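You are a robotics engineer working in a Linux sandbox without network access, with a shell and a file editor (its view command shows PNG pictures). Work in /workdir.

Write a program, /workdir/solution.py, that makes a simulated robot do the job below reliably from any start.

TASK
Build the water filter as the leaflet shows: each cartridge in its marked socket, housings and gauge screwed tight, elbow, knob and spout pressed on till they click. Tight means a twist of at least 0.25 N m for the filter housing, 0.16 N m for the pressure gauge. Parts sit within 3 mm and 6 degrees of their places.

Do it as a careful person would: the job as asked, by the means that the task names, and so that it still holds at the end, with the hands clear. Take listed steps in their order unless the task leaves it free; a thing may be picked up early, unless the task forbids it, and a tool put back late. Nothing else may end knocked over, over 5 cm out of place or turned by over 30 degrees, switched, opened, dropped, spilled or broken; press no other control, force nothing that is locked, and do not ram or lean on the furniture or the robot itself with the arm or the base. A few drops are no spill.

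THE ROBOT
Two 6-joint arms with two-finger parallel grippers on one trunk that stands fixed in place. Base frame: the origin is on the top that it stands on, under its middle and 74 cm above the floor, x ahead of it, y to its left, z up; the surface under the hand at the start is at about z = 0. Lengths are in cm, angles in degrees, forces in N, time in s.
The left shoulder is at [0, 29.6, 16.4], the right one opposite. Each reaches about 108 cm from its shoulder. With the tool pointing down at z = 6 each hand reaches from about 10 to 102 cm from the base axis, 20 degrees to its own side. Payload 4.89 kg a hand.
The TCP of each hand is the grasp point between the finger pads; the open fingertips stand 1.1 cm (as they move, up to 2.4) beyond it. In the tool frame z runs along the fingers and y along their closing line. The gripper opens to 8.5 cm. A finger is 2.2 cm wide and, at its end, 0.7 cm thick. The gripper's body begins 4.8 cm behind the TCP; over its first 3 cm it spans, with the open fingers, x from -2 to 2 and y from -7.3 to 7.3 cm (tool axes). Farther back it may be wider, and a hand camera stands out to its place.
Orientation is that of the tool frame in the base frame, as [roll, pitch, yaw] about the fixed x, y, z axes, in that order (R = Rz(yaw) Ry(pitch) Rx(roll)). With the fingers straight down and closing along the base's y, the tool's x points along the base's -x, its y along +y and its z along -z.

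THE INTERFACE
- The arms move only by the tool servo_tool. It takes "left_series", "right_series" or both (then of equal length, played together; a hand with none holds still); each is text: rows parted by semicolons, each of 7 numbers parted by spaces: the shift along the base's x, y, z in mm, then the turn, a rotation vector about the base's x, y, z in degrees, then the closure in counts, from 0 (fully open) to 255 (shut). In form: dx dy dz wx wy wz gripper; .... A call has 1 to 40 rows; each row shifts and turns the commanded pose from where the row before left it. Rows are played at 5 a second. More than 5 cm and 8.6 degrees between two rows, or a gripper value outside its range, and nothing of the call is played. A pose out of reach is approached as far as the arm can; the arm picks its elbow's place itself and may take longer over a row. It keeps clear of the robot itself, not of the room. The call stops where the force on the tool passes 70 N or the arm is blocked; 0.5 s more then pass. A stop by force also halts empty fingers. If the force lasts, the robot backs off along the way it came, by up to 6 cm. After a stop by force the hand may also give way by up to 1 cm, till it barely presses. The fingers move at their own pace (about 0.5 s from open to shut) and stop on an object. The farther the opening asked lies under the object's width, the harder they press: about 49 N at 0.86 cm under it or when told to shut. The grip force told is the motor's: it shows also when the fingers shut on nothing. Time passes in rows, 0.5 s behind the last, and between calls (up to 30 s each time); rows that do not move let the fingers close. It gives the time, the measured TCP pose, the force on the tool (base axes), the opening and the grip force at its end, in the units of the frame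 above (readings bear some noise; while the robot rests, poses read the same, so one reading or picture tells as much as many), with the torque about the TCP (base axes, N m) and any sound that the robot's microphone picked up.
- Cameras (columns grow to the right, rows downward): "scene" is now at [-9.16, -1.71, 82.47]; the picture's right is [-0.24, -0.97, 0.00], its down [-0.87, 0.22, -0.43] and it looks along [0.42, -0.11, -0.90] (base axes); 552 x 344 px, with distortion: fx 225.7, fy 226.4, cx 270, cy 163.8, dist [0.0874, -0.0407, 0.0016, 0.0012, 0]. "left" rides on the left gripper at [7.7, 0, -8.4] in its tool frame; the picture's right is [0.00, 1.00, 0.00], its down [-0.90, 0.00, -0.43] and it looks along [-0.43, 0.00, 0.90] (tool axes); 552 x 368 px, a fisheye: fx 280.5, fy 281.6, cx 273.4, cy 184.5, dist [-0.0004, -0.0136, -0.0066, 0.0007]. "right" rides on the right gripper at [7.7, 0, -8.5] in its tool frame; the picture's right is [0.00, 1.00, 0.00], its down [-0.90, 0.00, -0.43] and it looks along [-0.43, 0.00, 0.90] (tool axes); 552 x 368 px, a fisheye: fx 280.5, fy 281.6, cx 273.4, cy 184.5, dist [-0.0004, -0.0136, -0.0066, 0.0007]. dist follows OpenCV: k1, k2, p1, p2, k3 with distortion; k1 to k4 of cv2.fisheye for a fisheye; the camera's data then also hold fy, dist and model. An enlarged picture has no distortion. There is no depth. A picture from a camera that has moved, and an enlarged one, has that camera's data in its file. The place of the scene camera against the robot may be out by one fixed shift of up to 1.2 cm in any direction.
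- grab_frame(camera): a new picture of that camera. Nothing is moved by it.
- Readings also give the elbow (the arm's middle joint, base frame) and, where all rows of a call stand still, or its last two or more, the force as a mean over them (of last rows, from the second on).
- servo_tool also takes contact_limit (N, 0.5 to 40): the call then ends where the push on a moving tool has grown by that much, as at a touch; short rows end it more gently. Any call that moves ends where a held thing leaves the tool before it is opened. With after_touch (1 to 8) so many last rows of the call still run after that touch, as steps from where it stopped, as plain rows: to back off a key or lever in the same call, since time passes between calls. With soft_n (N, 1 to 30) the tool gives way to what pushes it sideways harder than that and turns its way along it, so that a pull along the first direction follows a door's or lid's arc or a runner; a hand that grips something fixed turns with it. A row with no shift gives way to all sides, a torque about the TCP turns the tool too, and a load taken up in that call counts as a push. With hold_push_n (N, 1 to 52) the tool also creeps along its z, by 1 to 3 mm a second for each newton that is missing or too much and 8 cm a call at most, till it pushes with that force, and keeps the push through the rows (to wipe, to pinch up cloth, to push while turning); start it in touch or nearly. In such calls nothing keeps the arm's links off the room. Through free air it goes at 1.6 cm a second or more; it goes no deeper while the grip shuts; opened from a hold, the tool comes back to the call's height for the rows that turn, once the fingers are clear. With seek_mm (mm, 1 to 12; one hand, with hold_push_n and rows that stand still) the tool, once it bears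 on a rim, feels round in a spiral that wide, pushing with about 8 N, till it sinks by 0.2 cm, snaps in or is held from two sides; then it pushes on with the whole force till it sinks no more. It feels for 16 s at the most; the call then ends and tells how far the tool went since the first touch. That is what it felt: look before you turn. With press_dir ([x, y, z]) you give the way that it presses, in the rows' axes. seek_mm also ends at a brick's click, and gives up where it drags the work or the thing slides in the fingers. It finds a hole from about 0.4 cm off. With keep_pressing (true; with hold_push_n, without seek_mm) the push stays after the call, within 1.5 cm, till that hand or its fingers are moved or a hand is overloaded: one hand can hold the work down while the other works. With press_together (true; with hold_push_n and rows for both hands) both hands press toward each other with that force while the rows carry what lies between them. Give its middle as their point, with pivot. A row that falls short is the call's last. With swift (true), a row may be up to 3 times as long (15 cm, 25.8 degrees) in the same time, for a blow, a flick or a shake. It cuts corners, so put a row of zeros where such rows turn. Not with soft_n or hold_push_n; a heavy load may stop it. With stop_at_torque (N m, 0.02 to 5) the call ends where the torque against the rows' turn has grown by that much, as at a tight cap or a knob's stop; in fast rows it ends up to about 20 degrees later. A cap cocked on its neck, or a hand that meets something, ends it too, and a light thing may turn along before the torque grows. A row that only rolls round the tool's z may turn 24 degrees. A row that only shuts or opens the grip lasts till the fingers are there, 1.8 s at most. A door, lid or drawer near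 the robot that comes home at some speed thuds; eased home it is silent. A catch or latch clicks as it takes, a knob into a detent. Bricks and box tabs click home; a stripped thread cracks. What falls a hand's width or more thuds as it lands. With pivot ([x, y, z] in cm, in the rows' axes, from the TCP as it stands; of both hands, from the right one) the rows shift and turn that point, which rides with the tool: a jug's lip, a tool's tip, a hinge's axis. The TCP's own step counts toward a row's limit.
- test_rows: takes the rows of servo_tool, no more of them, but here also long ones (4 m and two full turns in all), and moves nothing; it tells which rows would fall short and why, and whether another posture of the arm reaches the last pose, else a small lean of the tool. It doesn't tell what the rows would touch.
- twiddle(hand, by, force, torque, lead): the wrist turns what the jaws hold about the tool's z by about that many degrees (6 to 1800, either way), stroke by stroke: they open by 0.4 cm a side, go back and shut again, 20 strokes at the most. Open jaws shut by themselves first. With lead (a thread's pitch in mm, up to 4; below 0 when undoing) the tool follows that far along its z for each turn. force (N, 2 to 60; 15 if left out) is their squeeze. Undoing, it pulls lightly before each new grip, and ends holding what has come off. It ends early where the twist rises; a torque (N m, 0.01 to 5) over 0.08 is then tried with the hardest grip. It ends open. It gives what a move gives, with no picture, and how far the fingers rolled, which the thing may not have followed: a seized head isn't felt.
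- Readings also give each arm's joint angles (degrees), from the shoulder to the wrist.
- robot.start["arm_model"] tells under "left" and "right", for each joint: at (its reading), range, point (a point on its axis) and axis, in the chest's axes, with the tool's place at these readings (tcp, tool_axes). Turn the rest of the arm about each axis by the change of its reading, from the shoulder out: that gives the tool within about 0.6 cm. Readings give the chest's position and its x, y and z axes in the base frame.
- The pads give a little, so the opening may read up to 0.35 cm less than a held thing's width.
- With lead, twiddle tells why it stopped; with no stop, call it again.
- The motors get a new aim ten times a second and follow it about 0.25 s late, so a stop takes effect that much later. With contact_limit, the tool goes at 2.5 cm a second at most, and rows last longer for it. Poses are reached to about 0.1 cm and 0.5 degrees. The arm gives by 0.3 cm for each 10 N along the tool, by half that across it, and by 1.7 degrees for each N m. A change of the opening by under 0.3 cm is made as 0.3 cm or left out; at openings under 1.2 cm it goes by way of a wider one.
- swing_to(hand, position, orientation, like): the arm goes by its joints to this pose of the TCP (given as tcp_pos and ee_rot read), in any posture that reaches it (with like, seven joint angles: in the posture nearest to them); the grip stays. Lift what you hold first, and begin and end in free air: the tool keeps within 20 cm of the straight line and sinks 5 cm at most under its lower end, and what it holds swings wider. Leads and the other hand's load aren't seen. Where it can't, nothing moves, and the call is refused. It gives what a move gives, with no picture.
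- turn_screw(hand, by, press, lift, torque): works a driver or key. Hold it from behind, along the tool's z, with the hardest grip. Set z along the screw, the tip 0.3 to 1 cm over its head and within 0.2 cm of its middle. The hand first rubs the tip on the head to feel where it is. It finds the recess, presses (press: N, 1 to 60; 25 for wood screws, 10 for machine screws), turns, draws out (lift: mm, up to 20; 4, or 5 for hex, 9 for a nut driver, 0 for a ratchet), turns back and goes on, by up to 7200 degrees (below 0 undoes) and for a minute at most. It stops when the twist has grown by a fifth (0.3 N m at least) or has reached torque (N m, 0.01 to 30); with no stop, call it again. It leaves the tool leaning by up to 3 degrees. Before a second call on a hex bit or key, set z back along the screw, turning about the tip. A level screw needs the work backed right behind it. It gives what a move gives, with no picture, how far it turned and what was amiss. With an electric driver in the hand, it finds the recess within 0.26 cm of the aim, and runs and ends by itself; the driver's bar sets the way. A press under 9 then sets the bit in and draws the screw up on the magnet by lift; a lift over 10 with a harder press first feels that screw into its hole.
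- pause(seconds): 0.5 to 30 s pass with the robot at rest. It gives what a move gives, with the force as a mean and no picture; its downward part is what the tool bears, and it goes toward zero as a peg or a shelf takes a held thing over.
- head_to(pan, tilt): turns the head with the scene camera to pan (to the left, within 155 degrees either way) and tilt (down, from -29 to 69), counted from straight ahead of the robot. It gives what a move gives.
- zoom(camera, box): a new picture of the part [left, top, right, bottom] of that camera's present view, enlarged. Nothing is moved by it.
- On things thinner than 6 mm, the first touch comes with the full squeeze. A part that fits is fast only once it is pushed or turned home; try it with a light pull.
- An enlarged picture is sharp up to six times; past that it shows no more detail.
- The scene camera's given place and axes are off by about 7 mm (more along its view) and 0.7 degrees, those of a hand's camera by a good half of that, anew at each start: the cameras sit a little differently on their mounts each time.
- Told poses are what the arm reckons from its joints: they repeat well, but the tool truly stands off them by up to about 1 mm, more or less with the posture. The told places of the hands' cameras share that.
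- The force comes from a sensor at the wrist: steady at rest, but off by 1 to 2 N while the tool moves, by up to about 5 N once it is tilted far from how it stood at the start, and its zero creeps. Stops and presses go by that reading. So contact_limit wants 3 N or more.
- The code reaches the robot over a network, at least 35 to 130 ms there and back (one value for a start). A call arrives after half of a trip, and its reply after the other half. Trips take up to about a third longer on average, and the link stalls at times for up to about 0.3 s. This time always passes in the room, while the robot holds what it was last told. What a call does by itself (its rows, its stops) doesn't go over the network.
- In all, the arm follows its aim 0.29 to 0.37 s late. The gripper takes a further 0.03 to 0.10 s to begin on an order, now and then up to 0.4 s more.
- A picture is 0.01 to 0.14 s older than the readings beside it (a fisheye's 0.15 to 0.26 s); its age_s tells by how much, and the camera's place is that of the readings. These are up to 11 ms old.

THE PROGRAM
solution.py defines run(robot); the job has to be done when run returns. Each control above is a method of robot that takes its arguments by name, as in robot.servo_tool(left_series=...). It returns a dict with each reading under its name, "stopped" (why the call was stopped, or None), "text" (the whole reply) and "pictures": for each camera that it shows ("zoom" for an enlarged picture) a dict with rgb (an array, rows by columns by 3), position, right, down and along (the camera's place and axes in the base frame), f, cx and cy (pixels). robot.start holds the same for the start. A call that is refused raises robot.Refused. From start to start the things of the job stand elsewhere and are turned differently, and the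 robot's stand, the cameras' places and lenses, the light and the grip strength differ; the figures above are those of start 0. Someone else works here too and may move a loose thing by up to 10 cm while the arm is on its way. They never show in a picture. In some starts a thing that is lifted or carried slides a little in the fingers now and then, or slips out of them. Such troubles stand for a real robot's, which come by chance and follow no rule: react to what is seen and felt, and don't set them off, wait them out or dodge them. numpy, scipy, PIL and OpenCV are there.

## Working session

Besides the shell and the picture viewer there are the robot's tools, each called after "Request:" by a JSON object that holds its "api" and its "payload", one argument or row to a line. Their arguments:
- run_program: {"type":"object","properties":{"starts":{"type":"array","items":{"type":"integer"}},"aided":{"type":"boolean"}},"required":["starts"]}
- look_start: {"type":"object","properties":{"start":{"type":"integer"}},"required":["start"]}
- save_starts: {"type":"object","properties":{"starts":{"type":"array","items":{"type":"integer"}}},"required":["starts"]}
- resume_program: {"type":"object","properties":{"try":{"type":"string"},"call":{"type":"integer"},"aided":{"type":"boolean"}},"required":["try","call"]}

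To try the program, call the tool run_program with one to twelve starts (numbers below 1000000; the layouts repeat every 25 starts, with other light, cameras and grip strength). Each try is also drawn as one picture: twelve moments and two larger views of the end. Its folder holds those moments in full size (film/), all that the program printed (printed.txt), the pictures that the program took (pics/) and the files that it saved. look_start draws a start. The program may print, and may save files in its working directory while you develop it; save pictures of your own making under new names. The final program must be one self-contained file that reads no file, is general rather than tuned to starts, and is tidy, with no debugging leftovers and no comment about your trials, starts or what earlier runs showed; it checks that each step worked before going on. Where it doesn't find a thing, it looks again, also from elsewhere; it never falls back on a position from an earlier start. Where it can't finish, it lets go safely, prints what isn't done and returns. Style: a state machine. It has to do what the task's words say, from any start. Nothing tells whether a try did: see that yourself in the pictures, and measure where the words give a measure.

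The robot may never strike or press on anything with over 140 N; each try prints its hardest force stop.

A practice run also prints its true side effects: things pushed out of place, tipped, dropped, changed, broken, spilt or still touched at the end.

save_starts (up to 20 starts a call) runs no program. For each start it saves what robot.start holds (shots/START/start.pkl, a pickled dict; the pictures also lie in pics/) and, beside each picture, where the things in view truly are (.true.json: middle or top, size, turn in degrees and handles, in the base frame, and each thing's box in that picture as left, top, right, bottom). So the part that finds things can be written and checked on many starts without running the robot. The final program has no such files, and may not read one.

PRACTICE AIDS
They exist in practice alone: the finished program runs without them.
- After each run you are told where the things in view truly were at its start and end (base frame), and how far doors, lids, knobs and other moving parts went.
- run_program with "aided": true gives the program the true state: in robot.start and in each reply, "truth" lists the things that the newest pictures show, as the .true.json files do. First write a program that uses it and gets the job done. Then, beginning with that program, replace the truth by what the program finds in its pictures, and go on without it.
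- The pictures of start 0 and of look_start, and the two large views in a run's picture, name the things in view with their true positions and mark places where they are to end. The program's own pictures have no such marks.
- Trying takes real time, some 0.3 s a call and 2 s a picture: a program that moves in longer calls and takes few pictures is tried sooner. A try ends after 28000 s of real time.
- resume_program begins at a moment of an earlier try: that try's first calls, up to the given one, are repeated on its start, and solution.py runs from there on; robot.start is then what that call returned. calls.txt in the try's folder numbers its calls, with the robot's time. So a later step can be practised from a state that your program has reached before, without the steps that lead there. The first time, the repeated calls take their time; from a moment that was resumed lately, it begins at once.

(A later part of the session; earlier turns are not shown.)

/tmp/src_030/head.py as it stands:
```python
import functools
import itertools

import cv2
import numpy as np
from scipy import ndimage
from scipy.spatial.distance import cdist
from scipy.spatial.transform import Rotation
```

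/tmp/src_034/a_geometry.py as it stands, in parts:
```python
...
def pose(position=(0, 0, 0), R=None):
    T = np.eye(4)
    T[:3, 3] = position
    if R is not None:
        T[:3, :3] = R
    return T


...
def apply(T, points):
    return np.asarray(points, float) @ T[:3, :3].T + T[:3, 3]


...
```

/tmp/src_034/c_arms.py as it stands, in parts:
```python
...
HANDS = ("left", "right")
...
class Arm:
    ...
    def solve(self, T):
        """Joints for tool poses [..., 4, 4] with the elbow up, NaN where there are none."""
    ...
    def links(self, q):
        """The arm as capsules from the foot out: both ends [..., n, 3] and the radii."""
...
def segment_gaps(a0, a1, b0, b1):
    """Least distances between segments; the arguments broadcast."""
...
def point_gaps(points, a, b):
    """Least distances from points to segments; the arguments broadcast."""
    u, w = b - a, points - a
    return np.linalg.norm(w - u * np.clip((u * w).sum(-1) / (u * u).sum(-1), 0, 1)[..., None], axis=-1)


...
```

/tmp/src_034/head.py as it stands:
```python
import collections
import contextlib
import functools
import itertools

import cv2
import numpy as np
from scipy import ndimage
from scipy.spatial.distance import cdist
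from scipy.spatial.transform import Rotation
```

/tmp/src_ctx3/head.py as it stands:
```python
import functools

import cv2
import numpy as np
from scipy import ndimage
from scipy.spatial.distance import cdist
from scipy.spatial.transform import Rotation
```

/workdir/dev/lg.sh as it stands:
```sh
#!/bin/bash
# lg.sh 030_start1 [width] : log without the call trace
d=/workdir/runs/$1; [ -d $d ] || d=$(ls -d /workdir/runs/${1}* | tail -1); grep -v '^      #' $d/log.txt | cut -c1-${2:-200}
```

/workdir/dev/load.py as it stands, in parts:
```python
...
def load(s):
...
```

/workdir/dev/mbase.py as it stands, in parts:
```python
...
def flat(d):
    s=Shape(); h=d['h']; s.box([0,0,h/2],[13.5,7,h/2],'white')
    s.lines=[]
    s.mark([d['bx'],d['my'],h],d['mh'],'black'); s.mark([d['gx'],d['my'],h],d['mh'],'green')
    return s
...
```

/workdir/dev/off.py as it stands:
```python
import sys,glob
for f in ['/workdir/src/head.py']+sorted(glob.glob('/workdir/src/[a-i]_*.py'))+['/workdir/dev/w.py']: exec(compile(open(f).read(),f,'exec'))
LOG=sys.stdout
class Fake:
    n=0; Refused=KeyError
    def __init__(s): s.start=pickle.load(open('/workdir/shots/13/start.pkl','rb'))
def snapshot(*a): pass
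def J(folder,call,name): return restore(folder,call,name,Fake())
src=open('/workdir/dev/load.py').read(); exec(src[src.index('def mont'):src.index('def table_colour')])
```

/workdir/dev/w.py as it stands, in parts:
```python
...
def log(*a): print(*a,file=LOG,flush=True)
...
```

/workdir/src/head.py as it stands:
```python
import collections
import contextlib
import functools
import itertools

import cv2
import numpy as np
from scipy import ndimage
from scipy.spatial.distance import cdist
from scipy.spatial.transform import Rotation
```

```bash
cd /workdir; dev/lg.sh 034_start17 175 | awk '/^(NEXT_STEP) #[0-9]+ .*housing/{s=1} s' | grep -vE "find (mineral|carbon|sediment)|follow #[0-9]+ (mineral|carbon|sediment)" | head -75; grep -E '^ +#(52[5-9]|530) ' runs/034_start17/log.txt | cut -c7-200
```

```text
NEXT_STEP #398 t839 cpu143 housing
LOCATE #398 t839 cpu143 housing
    follow #401 housing 0.75 views 1 at [18.21 10.61  2.93] moved [-0.15  0.   -0.09] [ 0.   0.1 -0.1] err [-0.29 -0.09  0.03]
PICK #401 t849 cpu143 housing
    pick #401 left side lean 0 on True
    follow #405 housing 0.61 views 1 at [18.38 10.65  2.92] moved [ 0.17  0.04 -0.03] [-0.1 -0.2  0. ] err [-0.12 -0.05  0.02]
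    follow #405 housing 0.72 views 2 at [18.27 10.68  2.93] moved [-0.1   0.02  0.04] [0.2 0.2 0. ] err [-0.23 -0.02  0.03]
PASS_OVER #411 t872 cpu146 housing
    meeting #411 lean 0 at [ 40.   -28.22  14.22]
    weigh_up #416 0.70 views 2 in-hand change [-0.23 -0.07 -0.02] [ 0.   0.6 -0.6] foot [ 39.92 -28.35  14.32] err [-0.13 -0.04  0.09]
    weigh_up #419 0.72 views 2 in-hand change [-0.01 -0.06  0.02] [-0.   0.  -0.4] foot [ 39.87 -28.38  14.32] err [-0.15 -0.07  0.09]
CARRY #426 t895 cpu149 housing
AIM #429 t913 cpu149 housing
    anchor #431 0.56 moved [ 0.08  0.05 -0.  ] [-0.  -0.  -0.1] nudges ['[ 0.09  0.   -0.01]', '[-0.03 -0.03  0.04]'] err [-0.06 -0.02 -0.12]
    weigh_up #433 0.76 views 2 in-hand change [-0.22 -0.   -0.02] [-0.3 -1.   0. ] foot [38.36 21.23 15.38] err [-0.02 -0.04  0.03]
    anchor #440 0.58 moved [-0.02 -0.15 -0.  ] [ 0.  -0.  -0.2] nudges ['[ 0.11 -0.14 -0.02]', '[-0.02 -0.07  0.04]'] err [-0.08 -0.18 -0.12]
    weigh_up #442 0.77 views 2 in-hand change [-0.02 -0.1   0.07] [-0.1  0.3 -0. ] foot [38.23 21.15  5.4 ] err [-0.02 -0.15  0.05]
INSERT #445 t928 cpu152 housing
    push #447 9 N foot 4.27 (entered 4.42 home 3.47) click False
SCREW #453 t942 cpu152 housing
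    tighten #490 True
INSPECT #492 t1026 cpu152 housing
    lift_off #497 high -0.06
TICK_OFF #497 t1035 cpu152 housing
NEXT_STEP #498 t1036 cpu152 housing
LOCATE #498 t1036 cpu152 housing
    follow #500 housing 0.68 views 1 at [ 39.17 -15.33   2.93] moved [-0.06  0.05 -0.15] [ 0.2 -0.  -0.4] err [-0.03  0.07  0.03]
PICK #500 t1039 cpu153 housing
    pick #500 left side lean 0 on True
    follow #505 housing 0.67 views 1 at [ 39.18 -15.47   2.94] moved [-0.03 -0.14  0.01] [-0.1  0.  -0.4] err [-0.02 -0.07  0.04]
    follow #505 housing 0.71 views 2 at [ 39.18 -15.45   2.93] moved [ 0.01  0.02 -0.02] [ 0.1 -0.   0.2] err [-0.02 -0.05  0.03]
PASS_OVER #511 t1068 cpu156 housing
    meeting #511 lean 0 at [ 40.   -28.22  14.22]
    weigh_up #521 0.16 views 2 in-hand change [0. 0. 0.] [0. 0. 0.] foot [ 39.96 -28.25  14.25] err [-0.09 -1.52  1.74]
    weigh_up #524 0.18 views 2 in-hand change [0. 0. 0.] [0. 0. 0.] foot [ 39.96 -28.25  14.25] err [-0.09 -1.52  1.74]
  !! Setback('the right hand has no proper hold on the housing') [('pass_over', 2010), ('grasp', 1992)]
RECOVER #529 t1104 cpu159 housing
    anchor #535 0.58 moved [-0.06 -0.32  0.  ] [-0.   0.   0.4] nudges ['[-0.    0.   -0.01]'] err [-0.14 -0.49 -0.12]
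PASS_OVER #535 t1121 cpu161 housing
    meeting #535 lean 0 at [ 40.   -28.22  14.22]
    weigh_up #542 0.15 views 2 in-hand change [0. 0. 0.] [0. 0. 0.] foot [ 39.94 -28.27  14.26] err [-0.11 -1.54  1.75]
    weigh_up #545 0.14 views 2 in-hand change [0. 0. 0.] [0. 0. 0.] foot [ 39.94 -28.27  14.26] err [-0.11 -1.54  1.75]
  !! Setback('the right hand has no proper hold on the housing') [('pass_over', 2010), ('grasp', 1992)]
RECOVER #550 t1151 cpu164 housing
    anchor #555 0.57 moved [0.   0.08 0.  ] [-0.  0.  0.] nudges ['[-0.   -0.   -0.02]'] err [-0.14 -0.42 -0.12]
PASS_OVER #555 t1162 cpu165 housing
    meeting #555 lean 0 at [ 40.   -32.22  14.22]
    weigh_up #561 0.13 views 2 in-hand change [0. 0. 0.] [0. 0. 0.] foot [ 39.9  -32.23  14.2 ] err [-0.05 -1.5   1.69]
    weigh_up #564 0.15 views 2 in-hand change [0. 0. 0.] [0. 0. 0.] foot [ 39.9  -32.23  14.2 ] err [-0.05 -1.5   1.69]
  !! Setback('the right hand has no proper hold on the housing') [('pass_over', 2010), ('grasp', 1992)]
RECOVER #569 t1189 cpu168 housing
    anchor #574 0.64 moved [ 0.35 -0.06  0.  ] [0.  0.  1.1] nudges ['[-0.01  0.   -0.02]'] err [ 0.22 -0.48 -0.12]
SET_ASIDE #574 t1201 cpu169 housing
NEXT_STEP #578 t1216 cpu170 housing
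LOCATE #578 t1216 cpu170 housing
    follow #580 housing 0.13 views 1 at [16.   16.    2.91] moved [0. 0. 0.] [0. 0. 0.] err [-2.5   7.1   0.01]
  !! Setback("the housing isn't where it was") [('locate', 1940)]
RECOVER #580 t1218 cpu170 housing
    forget #580 housing [16.   16.    2.91] err [-2.5   7.1   0.01]
    find housing ['0.15 [17.8 16.8  5.5]', '0.12 [17.6 16.9  2.4]', '0.11 [19.8 19.5  5.3]', '0.10 [14.8 16.3  3.8]'] 1s
    find housing ['0.08 [-7.4 19.2  2.4]', '0.08 [-7.3 24.7  3.3]', '0.06 [-7.3 32.7  5.4]', '0.06 [-7.5 25.2  5.1]'] 0s
    find housing ['0.12 [ 13.2 -27.1   3.4]', '0.11 [ 14.7 -29.6   2.6]', '0.11 [ 20.7 -29.    3.3]', '0.10 [ 21.3 -28.1   2.8]'] 1s
    find housing ['0.10 [ -5.7 -21.3   2.7]', '0.08 [ -5.6 -23.7   3.1]', '0.07 [ -5.4 -45.7   3. ]', '0.05 [ -0.2 -22.6   4.5]'] 0s
NEXT_STEP #600 t1231 cpu179 housing
SEARCH #600 t1231 cpu179 housing
    forget #602 elbow [13.79  3.02  0.97] err [2.69 3.12 0.07]
    find housing ['0.51 [18.4  8.7  2.9]', '0.45 [18.6  8.   2.8]', '0.35 [19.   9.4  3.8]', '0.25 [18.3  8.5  3.6]'] 0s
    follow #605 housing 0.52 views 1 at [18.51  8.86  2.95] moved [ 0.06  0.13 -0.02] [ 0.9  0.3 -0.4] err [ 0.01 -0.04  0.05]
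    find elbow ['0.33 [29.5  2.2  4.2]', '0.33 [28.8  2.7  6.4]', '0.32 [12.1 -0.6  1.5]'] 1s
    follow #607 elbow 0.31 views 1 at [29.49  2.24  4.19] moved [0. 0. 0.] [0. 0. 0.] err [18.39  2.34  3.29]
    follow #609 elbow 0.18 views 1 at [28.84  2.67  6.41] moved [0. 0. 0.] [-0. -0.  0.] err [17.74  2.77  5.51]
    follow #611 elbow 0.35 views 1 at [12.11 -0.6   1.53] moved [0. 0. 0.] [0. 0. 0.] err [ 1.01 -0.5   0.63]
    find elbow ['0.50 [10.8 -0.3  0.3]', '0.49 [10.9 -0.6  0.9]', '0.43 [29.8  0.6  3.7]'] 1s
    follow #616 elbow 0.70 views 1 at [11.05 -0.04  0.88] moved [0.17 0.38 0.77] [ 5.9 -0.8  4.7] err [-0.05  0.06 -0.02]
NEXT_STEP #616 t1278 cpu185 housing
#525 r n2 [40.05, -37.99, 24.03] [135.2, -0.4, 180.0] F [-1.5, -0.6, 2.2] T [-0.11, -0.13, -0.15] g 7.35 0.1 ['hardest press of base, trunk or arm so far: 39 N']
#526 r n1 [40.05, -37.97, 24.03] [135.2, -0.3, -180.0] F [-1.7, -0.8, 2.3] T [-0.08, -0.15, -0.18] g 7.35 0.0 ['hardest press of base, trunk or arm so far: 39 N']
#527 r n7 contac=4 [40.08, -36.21, 22.28] [135.2, -0.4, -179.9] F [-1.5, -1.2, 2.2] T [-0.04, -0.14, -0.17] g 7.35 0.0 ['hardest press of base, trunk or arm so far: 39 N']
#528 r n11 contac=3.5 [40.06, -35.52, 21.54] [135.2, -0.4, 180.0] F [-1.6, -0.4, 2.6] T [-0.16, -0.14, -0.15] g 7.35 0.0 ['hardest press of base, trunk or arm so far: 39 N']
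#529 r n1 [40.06, -35.53, 21.53] [135.2, -0.3, -179.4] F [-1.7, -0.2, 2.5] T [-0.17, -0.15, -0.17] g 4.77 0.2 ['hardest press of base, trunk or arm so far: 39 N']
#530 r n1 [40.06, -35.53, 21.53] [135.2, -0.3, -179.4] F [-2.0, -0.1, 2.7] T [-0.21, -0.18, -0.2] g 5.77 0.0 ['hardest press of base, trunk or arm so far: 39 N']
```

```bash
cd /workdir; cat src/f_match.py; sed -n 1,97p src/e_views.py
```

```text
# ----------------------------------------------------------------------------
# Finding: shapes are matched to the edges and colours of views, then fitted to the edges
# ----------------------------------------------------------------------------
# Poses are in the base frame or, where a holder is named, in that hand's tool frame.
def to_camera(view, holder):
    return inv(view.T) @ view.tools[holder] if holder else inv(view.T)


def mean_of(values, counted):
    return (values * counted).sum(1) / (counted.sum(1) + 1e-6)


def likeness(shape, poses, views, tolerance, holder=None, whole=False, stride=1):
    """How well the shape, at each of the poses, explains the views: 0 to 1. With whole, glimpses count for little."""
    total, weight = np.zeros((2, len(poses)))
    spreads = SPREADS_IN_HAND if holder else SPREADS
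    for view in views:
        C = to_camera(view, holder)
        centres = apply(C, poses[:, :3, :3] @ shape.centre + poses[:, :3, 3])
        size = np.array(view.rgb.shape[1::-1]) / 2
        reach = 0.5 * shape.reach * view.f / np.maximum(centres[:, 2:], 1)
        inside = np.flatnonzero((np.abs(view.pixels(centres) - size) < size + reach).all(1) & (centres[:, 2] > 4))
        local = (C @ poses[inside]).astype(np.float32)
        directions = (-(centres[inside, None].astype(np.float32) @ local[:, :3, :3])[:, 0] @ DIRECTIONS.T).argmax(1)
        for direction in np.unique(directions):
            chosen = directions == direction
            R, shift = local[chosen, :3, :3].transpose(0, 2, 1), local[chosen, None, :3, 3]
            points, tangents, spots, materials = (part[::stride] for part in shape.probes(direction))
            points, tangents = points @ R + shift, tangents @ R
            row, column, seen = view.shows(points)
            along = tangents[..., :2] * points[..., 2:] - points[..., :2] * tangents[..., 2:]
            bins = np.rint(np.arctan2(along[..., 1], along[..., 0]) * 8 / np.pi).astype(int) % 8
            off = view.edge_distance[bins, row, column] / (1.5 + tolerance * view.f / np.maximum(points[..., 2], 1))
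            edges, share = mean_of(np.maximum(1 - off * off, 0), seen), seen.mean(1) ** (3 if whole else 1)
            row, column, seen = view.shows(spots @ R + shift)
            odd = (view.colours[row >> 1, column >> 1] - view.camera.table - LOOKS[materials]) / spreads[materials]
            colours = mean_of(1 / (1 + ((odd * odd).sum(-1) / 8) ** 2), seen)
            total[inside[chosen]] += share * edges * colours
            weight[inside[chosen]] += share
    return total / (weight + min(0.2, 2 / shape.reach))


def jiggled(shape, poses, spread, count, random):
    """Each pose, and copies of it that are shifted and turned about the shape's centre at random."""
    six = random.normal(size=(len(poses), count, 6)) * spread
    six[:, 0] = 0
    R = Rotation.from_rotvec(six[..., 3:].reshape(-1, 3), degrees=True).as_matrix().reshape(-1, count, 3, 3)
    new = np.repeat(poses[:, None], count, 1)
    centres = new[..., :3, :3] @ shape.centre + new[..., :3, 3] + six[..., :3]
    new[..., :3, :3] = R @ new[..., :3, :3]
    new[..., :3, 3] = centres - new[..., :3, :3] @ shape.centre
    return new


def distinct(shape, poses, scores, apart, count):
    """The best poses that lie so far apart or face another way."""
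    order = np.argsort(-scores)[:60 * count]
    marks = np.hstack([poses[order, :3, :3] @ shape.centre + poses[order, :3, 3],
                       poses[order, :3, 2] * apart, poses[order, :3, 0] * apart * (not shape.round)])
    kept, left = [], np.ones(len(order), bool)
    while left.any() and len(kept) < count:
        kept.append(order[left.argmax()])
        left &= np.linalg.norm(marks - marks[left.argmax()], axis=1) > apart
    return poses[kept]


def search(shape, poses, views, tolerance, spread, count, holder=None, whole=False):
    """Homes in from guesses that are good to a tolerance. Gives the best poses that differ."""
    random = np.random.default_rng(0)
    if len(poses) > 2000:
        chunks = np.array_split(poses, len(poses) // 100000 + 1)
        rough = np.concatenate([likeness(shape, chunk, views, tolerance, holder, whole, 4) for chunk in chunks])
        poses = poses[np.argsort(-rough)[:2000 + len(poses) // 50]]
    poses = poses.astype(float)
    poses = distinct(shape, poses, likeness(shape, poses, views, tolerance, holder, whole), 1.5 * tolerance, 8 * count)
    for level, keep in ((0.7, 6), (0.5, 4), (0.35, 3), (0.25, 2), (0.15, 1.5), (0.1, 1)):
        tries = jiggled(shape, poses, level * np.asarray(spread), 50, random)
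        scores = likeness(shape, tries.reshape(-1, 4, 4), views, level * tolerance, holder, whole).reshape(len(poses), -1)
        poses = distinct(shape, tries[np.arange(len(poses)), scores.argmax(1)], scores.max(1), tolerance, int(keep * count))
    return poses


def edge_points(shape, T, view, radius, holder):
    """Outline points of the shape, and for each the plane through the eye in which the picture has its edge."""
    C = to_camera(view, holder) @ T
    points, tangents, weights = shape.edges(inv(C)[:3, 3], 160 + 24 * shape.reach)
    seen = view.shows(apply(C, points))[2]
    points, tangents, weights, whole = points[seen], tangents[seen], weights[seen], weights.sum()
    if len(points) < 8:
        return points[:0], points[:0], weights[:0]
    u = view.pixels(apply(C, points))
    along = unit(view.pixels(apply(C, points + 0.01 * tangents)) - u)
    normal = along[:, ::-1] * [1, -1]
    reach = 2 + radius * view.f / apply(C, shape.centre)[2]
    steps = np.arange(-int(reach) - 1.5, int(reach) + 1.6, 0.5)
    profile = 0
    for aside in (-2, 0, 2):
        grid = (u[:, None] + steps[:, None] * normal[:, None] + aside * along[:, None]).astype(np.float32)
        profile += cv2.remap(view.logs, grid, None, cv2.INTER_LINEAR, borderMode=cv2.BORDER_REPLICATE) * (LOG_STEP / 3)
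    slope = np.linalg.norm(profile[:, 2:] - profile[:, :-2], axis=2)
    before, peak, after, steps = slope[:, :-2], slope[:, 1:-1], slope[:, 2:], steps[2:-2]
    merit = np.sqrt(peak.clip(0, 0.15)) * np.exp(-(steps / reach) ** 2) * ((peak >= before) & (peak > after) & (peak > 0.015))
    best = np.arange(len(u)), merit.argmax(1)
    offset = steps[best[1]] + 0.25 * ((before - after) / np.minimum(before - 2 * peak + after, -1e-6))[best].clip(-1, 1)
    found = u + offset[:, None] * normal
    planes = unit(np.column_stack([normal * view.f, ((view.middle - found) * normal).sum(1)]))
    return points, planes, weights / whole * (merit[best] > 0) * (peak[best] / 0.06).clip(0, 1)


def fit(shape, T, views, slack, radius=0.3, holder=None, calibrate=False, starts=None):
    """Fits the pose to the edges in the views. The slack tells how far (cm, degrees) it may be off in each way.

    With calibrate, the error of the views' camera is fitted too; starts are each view's own first poses."""
    first, camera = T, views[0].camera
    slack = np.concatenate([slack, [0.5] * 6 if calibrate else [1e-6] * 6])
    while radius > 0.04:
        found = [edge_points(shape, own, view, radius, holder) for view, own in zip(views, starts or [T] * len(views))]
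        for scale in (9.0, 9.0, 3.0, 1.0, 1.0) if starts else (2.0, 1.0, 1.0):
            centre = apply(T, shape.centre)
            away = np.concatenate([centre - apply(first, shape.centre), difference(first, T)[1],
                                   *difference(np.eye(4), camera.error if calibrate else np.eye(4))])
            stiffness, pull = np.diag(slack ** -2.0), -away / slack ** 2
            for view, (points, planes, weights) in zip(views, found):
                C, world = to_camera(view, holder), apply(T, points)
                local = apply(C, world)
                miss, push = (local * planes).sum(1), planes @ C[:3, :3]
                mount = camera.error @ view.told
                back, lever = -planes @ mount[:3, :3].T, apply(mount, local) - camera.error[:3, 3]
                J = np.hstack([push, np.radians(np.cross(world - centre, push)), back, np.radians(np.cross(lever, back))])
                noise = 0.02 + 0.3 * local[:, 2] / view.f
                weights = 20 * weights / noise ** 2 / (1 + (miss / (scale * (noise + radius / 4))) ** 2)
                stiffness, pull = stiffness + J.T @ (J * weights[:, None]), pull - J.T @ (weights * miss)
            step = np.linalg.solve(stiffness, pull)
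            T = shifted(turned(T, step[3:6], centre), step[:3])
            if calibrate:
                camera.error = shifted(turned(camera.error, step[9:]), step[6:9])
        radius, starts = radius * 0.62, None
    return pose(T[:3, 3], rot_between(first[:3, 2], T[:3, 2]) @ first[:3, :3]) if shape.round else T


def support(things, spots):
    """The height of what lies under spots [n, 2]: the table, or the flat of one of the things."""
    height = np.zeros(len(spots))
    for thing in things:
        local = apply(inv(thing.T), np.column_stack([spots, 0 * height]))
        if thing.kind in FLATS:
            inside = (np.abs(local[:, :2]) < thing.shape.boxes[0][1][:2]).all(1)
            height[inside] = FLATS[thing.kind]
    return height


def rested(kind, T, things):
    """The nearest pose in which a thing rests squarely on what is under it."""
    shape, R = SHAPES[kind], T[:3, :3]
    ups = [rest[2] for rest in RESTS[kind]] + [unit(R[2] * [1, 1, 0])] * (shape.round and len(RESTS[kind]) > 1)
    up = max(ups, key=lambda up: R[2] @ up)
    centre = apply(T, shape.centre)
    T = turned(T, rotvec(rot_between(R @ up, EZ)), centre)
    return shifted(T, (support(things, centre[None, :2])[0] - apply(T, shape.skin)[:, 2].min()) * EZ)


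def find(kind, views, spots, things, count=1, tumbled=False):
    """The likeliest poses of a thing that rests at one of the spots, with their likeness, best first."""
    shape = SHAPES[kind]
    tolerance = min(0.45 + 0.09 * shape.reach, 1.8)
    grid = tolerance * 1.1
    spots = np.unique(np.round(spots / grid), axis=0) * grid
    places = np.column_stack([spots, support(things, spots)])
    for thing in things:
        places = places[thing.distance(places + 0.2 * EZ) > 0]
    if not len(places) or not views:
        return []
    poses = []
    for R in RESTS[kind][:None if tumbled else USUAL_RESTS.get(kind, 1)]:
        steps = 1 if shape.round and abs(R[2, 2]) > 0.99 else int(4 * shape.reach / tolerance) + 4
        for yaw in FACING.get(kind, np.arange(steps) * 360 / steps):
            T = pose((0, 0, 0), rot([0, 0, yaw]) @ R)
            T[:3, 3] = -np.append(apply(T, shape.centre)[:2], apply(T, shape.skin)[:, 2].min())
            poses.append(np.repeat(T[None].astype(np.float32), len(places), 0))
            poses[-1][:, :3, 3] += places
    turn = np.degrees(tolerance / shape.reach)
    loose = 0.0 if kind in FLATS or kind in FACING else 3.0 if tumbled else 1.0
    spread = [tolerance, tolerance, 0.5 * loose ** 0.5, 0.25 * turn * loose, 0.25 * turn * loose, turn]
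    poses = np.vstack(poses)
    poses = search(shape, poses, views, tolerance, spread, count + 3, whole=True)
    slack = [1, 1, 0.02 + 0.3 * loose, 0.1 + 3 * loose, 0.1 + 3 * loose, 5]
    poses = np.array([fit(shape, T, showing(views, apply(T, shape.centre), shape.reach), slack, 0.15) for T in poses])
    scores = likeness(shape, poses, views, 0.06 + 0.01 * shape.reach, whole=True)
    return [(scores[k], poses[k]) for k in np.argsort(-scores)]


def showing(views, point, reach):
    """The views whose pictures take in some of what lies within reach of a point."""
    def margin(view):
        local = apply(inv(view.T), point)
        size = np.array(view.rgb.shape[1::-1]) / 2
        return (size - np.abs(view.pixels(local) - size)).min() * max(local[2], 0.5) / view.f

    return [view for view in views if margin(view) > -reach / 2] or views[:1]


def sharp_likeness(shape, T, views, holder=None):
    return likeness(shape, T[None], views, 0.06 + 0.01 * shape.reach, holder)[0]


def track(shape, T, views, spread, holder=None):
    """The likeness and the pose of a thing that is expected at T, give or take a spread (cm, degrees)."""
    def oddness(other):
        off = np.concatenate([apply(other, shape.centre) - apply(T, shape.centre), difference(T, other)[1]])
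        return ((off / (spread + 0.05)) ** 2).sum()

    spread = np.asarray(spread, float)
    guesses = jiggled(shape, T[None], spread, 400, np.random.default_rng(0))[0]
    starts = [T, *search(shape, guesses, views, max(0.6 * spread[:3].max(), 0.25), 0.6 * spread, 2, holder)]
    fits = [fit(shape, T, views, spread + 0.01, 0.15, holder, starts=[start] * len(views)) for start in starts]
    return max(((sharp_likeness(shape, fitted, views, holder), fitted) for fitted in fits),
               key=lambda found: found[0] - (0.04 if holder else 0.01) * oddness(found[1]))


# ----------------------------------------------------------------------------
# Seeing: the hands' cameras and their enlarged pictures
# ----------------------------------------------------------------------------
def sight_line(azimuth, slant):
    """A direction that leans by so many degrees from straight down."""
    return heading(azimuth) * np.sin(np.radians(slant)) - EZ * np.cos(np.radians(slant))


SIGHTS = np.array([-EZ] + [sight_line(azimuth, slant) for slant in (12, 24, 36, 48, 62) for azimuth in range(0, 360, 30)])
LOG_STEP = np.float32(1e-4)


def camera_pose(picture):
    return frame(picture["position"], picture["along"], picture["down"])


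class Camera:
    """A camera. Its error is the correction of its told place, in the frame of what carries it."""

    def __init__(self, rig, name):
        self.rig, self.name = rig, name
        self.lens = rig.robot.start["pictures"][name]
        self.place = inv(self.carrier()) @ camera_pose(self.lens)
        self.error = np.eye(4)
        self.table = np.zeros(4)  # how the table looks to it

    def carrier(self):
        return np.eye(4)

    def view(self, point, size):
        """An enlarged picture of a square of this size round a point."""
        x, y, z = local = apply(inv(self.carrier() @ self.error @ self.place), point)
        lens, off_axis = self.lens, np.arctan2(np.hypot(x, y), z)
        height, width = lens["rgb"].shape[:2]
        middle = np.array([lens["cx"], lens["cy"]]) + lens["f"] * off_axis * unit([x, y])
        half = min(max(lens["f"] * np.arctan(size / 2 / norm(local)), 40), height / 2 - 1)
        middle = np.clip(middle, half, [width - half, height - half])
        box = [int(v) for v in (*(middle - half), *(middle - half + int(2 * half)))]
        return View(self.rig.note(self.rig.robot.zoom(camera=self.name, box=box))["pictures"]["zoom"], self)

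    def learn_table(self, views):
        """Takes the look of the table from the views, of which it fills the most."""
        spots = np.mgrid[-4:60:2, -50:51:2, :1].reshape(3, -1).T
        looks = []
        for view in views:
            view.expect(self.rig.things)
            row, column, seen = view.shows(apply(inv(view.T), spots))
            looks.append(view.colours[row >> 1, column >> 1][seen])
        if sum(map(len, looks)) > 20:
            self.table = np.median(np.vstack(looks), 0)


class HeadCamera(Camera):
    def face(self, point):
        x, y, z = point - self.place[:3, 3]
        self.rig.note(self.rig.robot.head_to(pan=yaw_of([x, y]), tilt=min(yaw_of([np.hypot(x, y), -z]), 68.0)))
        self.place = camera_pose(self.rig.note(self.rig.robot.grab_frame(camera=self.name))["pictures"][self.name])


class HandCamera(Camera):
    def __init__(self, rig, hand):
        super().__init__(rig, hand)
        raised = twist([0, 0, 0, -11, 0, 0]) @ inv(self.place)  # the fingers fill the picture's lower part
        self.aims = np.array([[frame((0, 0, 0), sight, heading(yaw)) @ raised for yaw in range(0, 360, 30)] for sight in SIGHTS])

    def carrier(self):
        return self.rig.tool(self.name)

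    def vantage(self, point, distance, wanted, yaw=None, skip=(), others=None):
        """The cost and the joints of the best posture that shows a point from about a wanted side, or None.

        It keeps clear of the other arm at all the joints given as others."""
        rig, hand = self.rig, self.name
        others = [rig.aside(hand)] if others is None else others
        eyes = point - distance * SIGHTS
        Q = rig.arms[hand].solve(moved(self.aims, eyes[:, None]))
        cost = np.degrees(np.arccos(np.clip(SIGHTS @ unit(np.atleast_2d(wanted)).T, -1, 1))).min(1)
        line = point - np.linspace(3, distance, 30)[:, None] * SIGHTS[:, None]
        cost += 60 * (rig.room_for(line, 0.0, skip, floor=-9) < 0.8)
        a, b, r = rig.arms[OTHER[hand]].links(others[0])
        for ends, radii in (((a[:13], b[:13]), r[:13]), (POLE[:2], POLE[2])):
            cost += 60 * (segment_gaps(eyes[:, None], line[:, :1], *ends) - radii < 1).any(1)
        cost = cost[:, None] + np.abs(Q - rig.joints(hand)).sum(-1) / 40
        if yaw is not None:
            cost += np.abs(wrap(np.arange(0, 360, 30) - yaw)) / 4
        order = np.argsort(cost, axis=None)[:np.isfinite(cost).sum()]
        for first in range(0, len(order), 24):
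            batch = np.unravel_index(order[first:first + 24], cost.shape)
            a, b, r = rig.arms[hand].links(Q[batch])
            ends = eyes[batch[0], None] + 6 * SIGHTS[batch[0], None], line[batch[0], :1]
            good = (segment_gaps(*ends, a[:, :8], b[:, :8]) - r[:8] > 1.5).all(1)
            for other in others:
                good &= rig.room(hand, Q[batch], floor=rig.floor, other=other) > TRAVEL_ROOM + 0.5
            if good.any():
                return cost[batch][good.argmax()], Q[batch][good.argmax()]
```

```bash
cd /workdir; for s in 1 2 3 9 17 24; do echo == $s; grep -n "hardest press" runs/034_start$s/log.txt | sed 's/.*\(#[0-9]*\) .*so far: \([0-9]*\) N.*/\1 \2/' | awk '$2!=p{print; p=$2}' | tr '\n' ' '; grep -c "out of reach" runs/034_start$s/log.txt; done; n=$(grep -n "hardest press" runs/034_start17/log.txt | head -1 | cut -d: -f1); sed -n "$((n-9)),$((n+1))p" runs/034_start17/log.txt | cut -c1-220; grep -h "out of reach" runs/034_start*/log.txt | cut -c7-330 | grep -v "#138[789]"
```

```text
== 1
0
== 2
7
== 3
0
== 9
0
== 17
#512 38 #514 39 3
== 24
0
    follow #505 housing 0.71 views 2 at [ 39.18 -15.45   2.93] moved [ 0.01  0.02 -0.02] [ 0.1 -0.   0.2] err [-0.02 -0.05  0.03]
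      #506 l n4 [39.14, -16.32, 7.14] [179.7, 0.7, 87.0] F [0.1, -0.4, -0.6] T [0.06, 0.03, 0.01] g 7.16 0.0 
      #507 l n7 contac=4 [39.16, -16.34, 4.7] [179.8, 0.7, 87.0] F [0.0, 0.0, 0.2] T [0.02, 0.01, 0.02] g 7.16 0.1 
      #508 l n11 contac=3.5 [39.18, -16.36, 3.73] [179.8, 0.7, 87.1] F [0.2, -0.5, -0.2] T [0.08, 0.03, 0.03] g 7.16 0.1 
      #509 l n1 [39.18, -16.35, 3.75] [179.8, 0.7, 87.0] F [-0.8, -0.1, 0.9] T [-0.1, 0.02, -0.01] g 5.8 54.9 
      #510 l n6 contac=7 [39.17, -16.38, 5.67] [179.6, 1.2, 87.0] F [0.2, -1.0, -1.6] T [0.14, 0.03, -0.01] g 5.8 54.6 
      #511 l n7 [39.17, -16.35, 15.71] [179.4, 1.7, 86.5] F [0.3, -0.8, -1.4] T [0.1, 0.05, 0.0] g 5.8 54.9 
PASS_OVER #511 t1068 cpu156 housing
    meeting #511 lean 0 at [ 40.   -28.22  14.22]
      #512 l n34 [31.63, -29.25, 51.23] [-126.9, -43.5, -146.9] F [18.3, 7.2, -38.7] T [0.67, -1.64, 0.4] g 5.77 54.3 ['left hand out of reach, approached as far as the arm can: row 24 (row 24: the arm would meet the oth
      #513 r n10 [31.94, -81.5, 37.98] [-180.0, -0.2, 106.4] F [-1.0, 0.3, 0.7] T [-0.05, -0.13, 0.01] g 0.0 41.5 ['right hand out of reach, approached as far as the arm can: row 2 (row 2: the arm would meet the other ar
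#512 l n34 [31.63, -29.25, 51.23] [-126.9, -43.5, -146.9] F [18.3, 7.2, -38.7] T [0.67, -1.64, 0.4] g 5.77 54.3 ['left hand out of reach, approached as far as the arm can: row 24 (row 24: the arm would meet the other arm; short by 0.4 cm and 1.0 degrees)', 'the right upper arm leant on something, up to 40 N', 'hardest pres
#513 r n10 [31.94, -81.5, 37.98] [-180.0, -0.2, 106.4] F [-1.0, 0.3, 0.7] T [-0.05, -0.13, 0.01] g 0.0 41.5 ['right hand out of reach, approached as far as the arm can: row 2 (row 2: the arm would meet the other arm; short by 3.4 cm and 4.0 degrees)', 'the right upper arm leant on something, up to 42 N', 'hardest press of 
#959 r n14 [24.62, 26.67, 24.97] [179.2, -15.0, -72.5] F [-1.0, 0.8, 0.3] T [-0.08, -0.16, 0.03] g 0.0 38.4 ['right hand out of reach, approached as far as the arm can: row 5 (row 5: the arm would meet the other arm; short by 3.9 cm and 6.0 degrees)', 'hardest press of base, trunk or arm so far: 39 N']
#1380 l n40 [16.65, 0.06, 28.21] [-148.0, 0.2, -24.4] F [0.9, 0.3, -1.1] T [0.04, 0.04, 0.07] g 3.35 0.1 ['left hand out of reach, approached as far as the arm can: row 40 (row 40: the arm would meet the other arm; short by 2.3 cm and 4.0 degrees)']
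#1381 l n6 [16.64, 0.07, 28.23] [-148.1, 0.1, -24.4] F [1.0, 0.5, -1.1] T [0.02, 0.06, 0.06] g 3.35 0.0 ['left hand out of reach, approached as far as the arm can: row 1 (row 1: the arm would meet the other arm; short by 1.9 cm and 3.0 degrees)']
#1382 l n6 [16.64, 0.07, 28.23] [-148.1, 0.2, -24.4] F [1.0, 0.3, -1.0] T [0.03, 0.06, 0.07] g 3.35 0.1 ['left hand out of reach, approached as far as the arm can: row 1 (row 1: the arm would meet the other arm; short by 1.9 cm and 3.0 degrees)']
#1386 r n12 contac=5.0 [37.64, -2.5, 18.07] [179.9, -22.5, -176.5] F [-1.4, -0.7, 0.0] T [0.13, -0.22, -0.04] g 0.88 56.5 ['right hand out of reach, approached as far as the arm can: row 1 (row 1: the arm would meet the other arm; short by 0.4 cm and 0.0 degrees)']
```

```bash
cd /workdir; cat > /tmp/t.py <<'EOF'
exec(open('dev/off.py').read())
import re
def last(folder,n):
    out={}
    for l in open('runs/%s/log.txt'%folder):
        m=re.match(r' +#(\d+) ([lr]) .*?(\[[^]]*\]) (\[[^]]*\]) F',l)
        if m and int(m[1])<=n: out['left' if m[2]=='l' else 'right']=pose(eval(m[3]),Rotation.from_euler('xyz',eval(m[4]),degrees=True).as_matrix())
    return out
job=J('034_start17',511,'pass_over'); rig=job.rig
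for f,n in (('034_start17',512),('034_start17',959),('034_start2',1380),('034_start2',1386)):
    T=last(f,n); q={h:rig.arms[h].solve(T[h]) for h in HANDS}
    a,b,r=rig.arms['left'].links(q['left']); c,d,_=rig.arms['right'].links(q['right'])
    g=segment_gaps(a[:,None],b[:,None],c,d)-r[:,None]-r
    o=np.argsort(g,axis=None)[:5]; print(f,n,q['left'].round(),q['right'].round(),[('L%d-R%d'%np.unravel_index(k,g.shape),round(g.flat[k],1)) for k in o])
    if n==512:
        th,ih=rig.load['left']; p=apply(T['left']@ih,th.shape.skin); print(' load',(point_gaps(p[:,None],c,d)-r).min(0).round(1))
EOF
python3 /tmp/t.py; grep -E '^ +#(51[0-9]|95[6-9]|96[01]) ' runs/034_start17/log.txt | cut -c7-110;  grep -E '^ +#(137[6-9]|138[0-2]) ' runs/034_start2/log.txt | cut -c7-110
```

```text
034_start17 512 [ 51.  13.  84. 157.  60. 124.] [-70.  -5.  90.  85.  90.   0.] [('L10-R4', np.float64(4.7)), ('L13-R3', np.float64(5.3)), ('L12-R3', np.float64(6.7)), ('L10-R3', np.float64(6.7)), ('L13-R4', np.float64(7.5))]
 load [42.1 34.1 26.4  3.5  3.7 18.4 33.  31.9 41.6 41.5 35.7 43.2 44.  45.5]
034_start17 959 [-115.   -5.   90.   85.   90.   -0.] [ 67.  39.  50.  77.  99. -39.] [('L3-R7', np.float64(3.3)), ('L3-R8', np.float64(3.4)), ('L4-R8', np.float64(4.8)), ('L4-R7', np.float64(6.0)), ('L3-R9', np.float64(6.1))]
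034_start2 1380 [  70.    6.   93.   74.  112. -130.] [31. 13. 97. 91. 80. 25.] [('L8-R4', np.float64(5.1)), ('L8-R3', np.float64(5.3)), ('L7-R3', np.float64(6.0)), ('L7-R4', np.float64(6.6)), ('L10-R10', np.float64(9.9))]
034_start2 1386 [  70.    6.   93.   75.  112. -130.] [31. 13. 98. 91. 80. 26.] [('L8-R4', np.float64(5.1)), ('L8-R3', np.float64(5.3)), ('L7-R3', np.float64(6.0)), ('L7-R4', np.float64(6.6)), ('L10-R10', np.float64(9.9))]
#510 l n6 contac=7 [39.17, -16.38, 5.67] [179.6, 1.2, 87.0] F [0.2, -1.0, -1.6] T [0.14, 0.03, -0.01] g 
#511 l n7 [39.17, -16.35, 15.71] [179.4, 1.7, 86.5] F [0.3, -0.8, -1.4] T [0.1, 0.05, 0.0] g 5.8 54.9 
#512 l n34 [31.63, -29.25, 51.23] [-126.9, -43.5, -146.9] F [18.3, 7.2, -38.7] T [0.67, -1.64, 0.4] g 5.
#513 r n10 [31.94, -81.5, 37.98] [-180.0, -0.2, 106.4] F [-1.0, 0.3, 0.7] T [-0.05, -0.13, 0.01] g 0.0 4
#514 r n10 [-1.09, -88.77, 37.93] [-179.8, 0.0, 65.0] F [-1.2, -0.3, 0.2] T [0.05, -0.15, 0.02] g 0.0 42
#515 l n10 [38.94, -30.73, 19.83] [178.7, -47.8, -87.9] F [-2.5, -0.5, -0.6] T [0.03, -0.18, 0.25] g 5.6
#516 r n11 [-33.03, -68.7, 38.0] [180.0, 0.0, 17.8] F [-1.0, -0.3, 1.2] T [0.06, -0.16, 0.02] g 0.0 42.0
#517 l n2 [40.0, -30.81, 17.98] [179.6, -45.2, -89.3] F [-2.8, -1.4, -1.2] T [0.07, -0.24, 0.28] g 5.67 
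#518 r n1 [-33.03, -68.71, 37.99] [180.0, 0.0, 17.8] F [-1.2, -0.2, 1.4] T [0.04, -0.19, 0.02] g 7.35 0.
#519 r n26 [40.12, -41.14, 27.17] [135.3, -0.3, -179.9] F [-1.1, -0.7, 2.3] T [-0.1, -0.09, -0.13] g 7.3
#956 r n1 [30.97, 24.85, 8.03] [-178.7, -23.4, -91.2] F [-0.6, 0.4, 0.0] T [-0.04, -0.1, 0.07] g 3.04 0.
#957 r n5 [30.92, 26.61, 12.05] [-178.7, -23.4, -91.2] F [-1.7, 0.7, -0.1] T [-0.11, -0.24, 0.11] g 3.04
#958 r n1 [30.93, 26.61, 12.04] [-178.7, -23.5, -91.2] F [-1.7, 0.8, -0.1] T [-0.11, -0.24, 0.12] g 0.0 
#959 r n14 [24.62, 26.67, 24.97] [179.2, -15.0, -72.5] F [-1.0, 0.8, 0.3] T [-0.08, -0.16, 0.03] g 0.0 3
#960 r n5 [31.09, 23.63, 11.76] [179.9, -0.2, -59.7] F [-1.8, 0.8, 0.5] T [-0.09, -0.28, 0.03] g 0.0 38.
#961 r n14 contac=4 [31.09, 23.61, 9.71] [179.9, -0.3, -59.7] F [-1.6, 1.0, 1.9] T [-0.14, -0.24, 0.03] 
#1376 l n1 [35.47, -15.58, 16.4] [-159.6, -40.9, -119.3] F [-0.2, -1.6, 1.0] T [0.2, -0.03, 0.03] g 3.35
#1377 l n8 [35.44, -9.89, 22.0] [-159.6, -40.9, -119.3] F [-0.6, -1.9, 0.5] T [0.18, -0.08, 0.05] g 3.35
#1378 l n30 [34.09, 80.05, 38.01] [-179.9, 0.0, -109.6] F [0.4, -1.4, -0.3] T [0.18, 0.04, -0.02] g 3.35
#1379 r n9 [37.73, -2.29, 18.29] [179.8, -22.0, -175.9] F [-1.4, -0.5, -0.3] T [0.1, -0.21, 0.0] g 0.88 
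#1380 l n40 [16.65, 0.06, 28.21] [-148.0, 0.2, -24.4] F [0.9, 0.3, -1.1] T [0.04, 0.04, 0.07] g 3.35 0.1
#1381 l n6 [16.64, 0.07, 28.23] [-148.1, 0.1, -24.4] F [1.0, 0.5, -1.1] T [0.02, 0.06, 0.06] g 3.35 0.0 
#1382 l n6 [16.64, 0.07, 28.23] [-148.1, 0.2, -24.4] F [1.0, 0.3, -1.0] T [0.03, 0.06, 0.07] g 3.35 0.1 
```

```bash
cd /workdir; sed -n '/^def mont/,/^def table_colour/p' dev/load.py | head -30; cat > /tmp/t.py <<'EOF'
exec(open('dev/off.py').read())
ims=[]
for f,call,name,want in (('034_start2',208,'failed',[208]),('034_start2',100,'next_step',[98]),('034_start1',864,'next_step',[850,852,864]),('034_start2',1393,'set_aside',[1391])):
    job=J(f,call,name)
    for v in job.recent:
        if v.call in want: ims.append(cv2.resize(v.rgb,(400,400)))
cv2.imwrite('/tmp/m.png',cv2.cvtColor(np.vstack([np.hstack(ims[:3]),np.hstack(ims[3:6])]),cv2.COLOR_RGB2BGR))
EOF
python3 /tmp/t.py
```

```text
def mont(ims,cols,size=400,name='/tmp/m.png'):
    ims=[cv2.resize(i if i.ndim==3 else np.dstack([i]*3),(size,size),interpolation=cv2.INTER_AREA if size<552 else cv2.INTER_CUBIC)[...,::-1] for i in ims]
    while len(ims)%cols: ims.append(ims[0]*0)
    cv2.imwrite(name,np.vstack([np.hstack(ims[i:i+cols]) for i in range(0,len(ims),cols)]))
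def overlay(v,things,holder=None,crop=None):
    S=2; im=cv2.resize((255*(v.rgb/255.)**.8).astype(np.uint8),None,fx=S,fy=S,interpolation=cv2.INTER_CUBIC); us=[]
    for t in things:
        C=to_camera(v,holder)@t.T
        if apply(C,t.shape.centre)[2]<4: continue
        P,_,w=t.shape.edges(inv(C)[:3,3],200+20*t.shape.reach); X=apply(C,P); ok=v.shows(X)[2] if hasattr(v,'range') else np.ones(len(P),bool)
        for u,k,ww in zip((v.pixels(X)+.5)*S-.5,ok,w):
            if np.abs(u).max()<5000: cv2.circle(im,(int(round(u[0])),int(round(u[1]))),1,((255,0,0) if ww>.5 else (255,255,0)) if k else (0,255,255),-1)
        us.append(v.pixels(apply(C,t.shape.centre))*S); r=t.shape.reach*v.f/apply(C,t.shape.centre)[2]*S
    if crop: r=int(r*crop); im=cv2.getRectSubPix(im,(2*r,2*r),tuple(map(float,us[0])))
    return im
def table_colour(cams,views):
```

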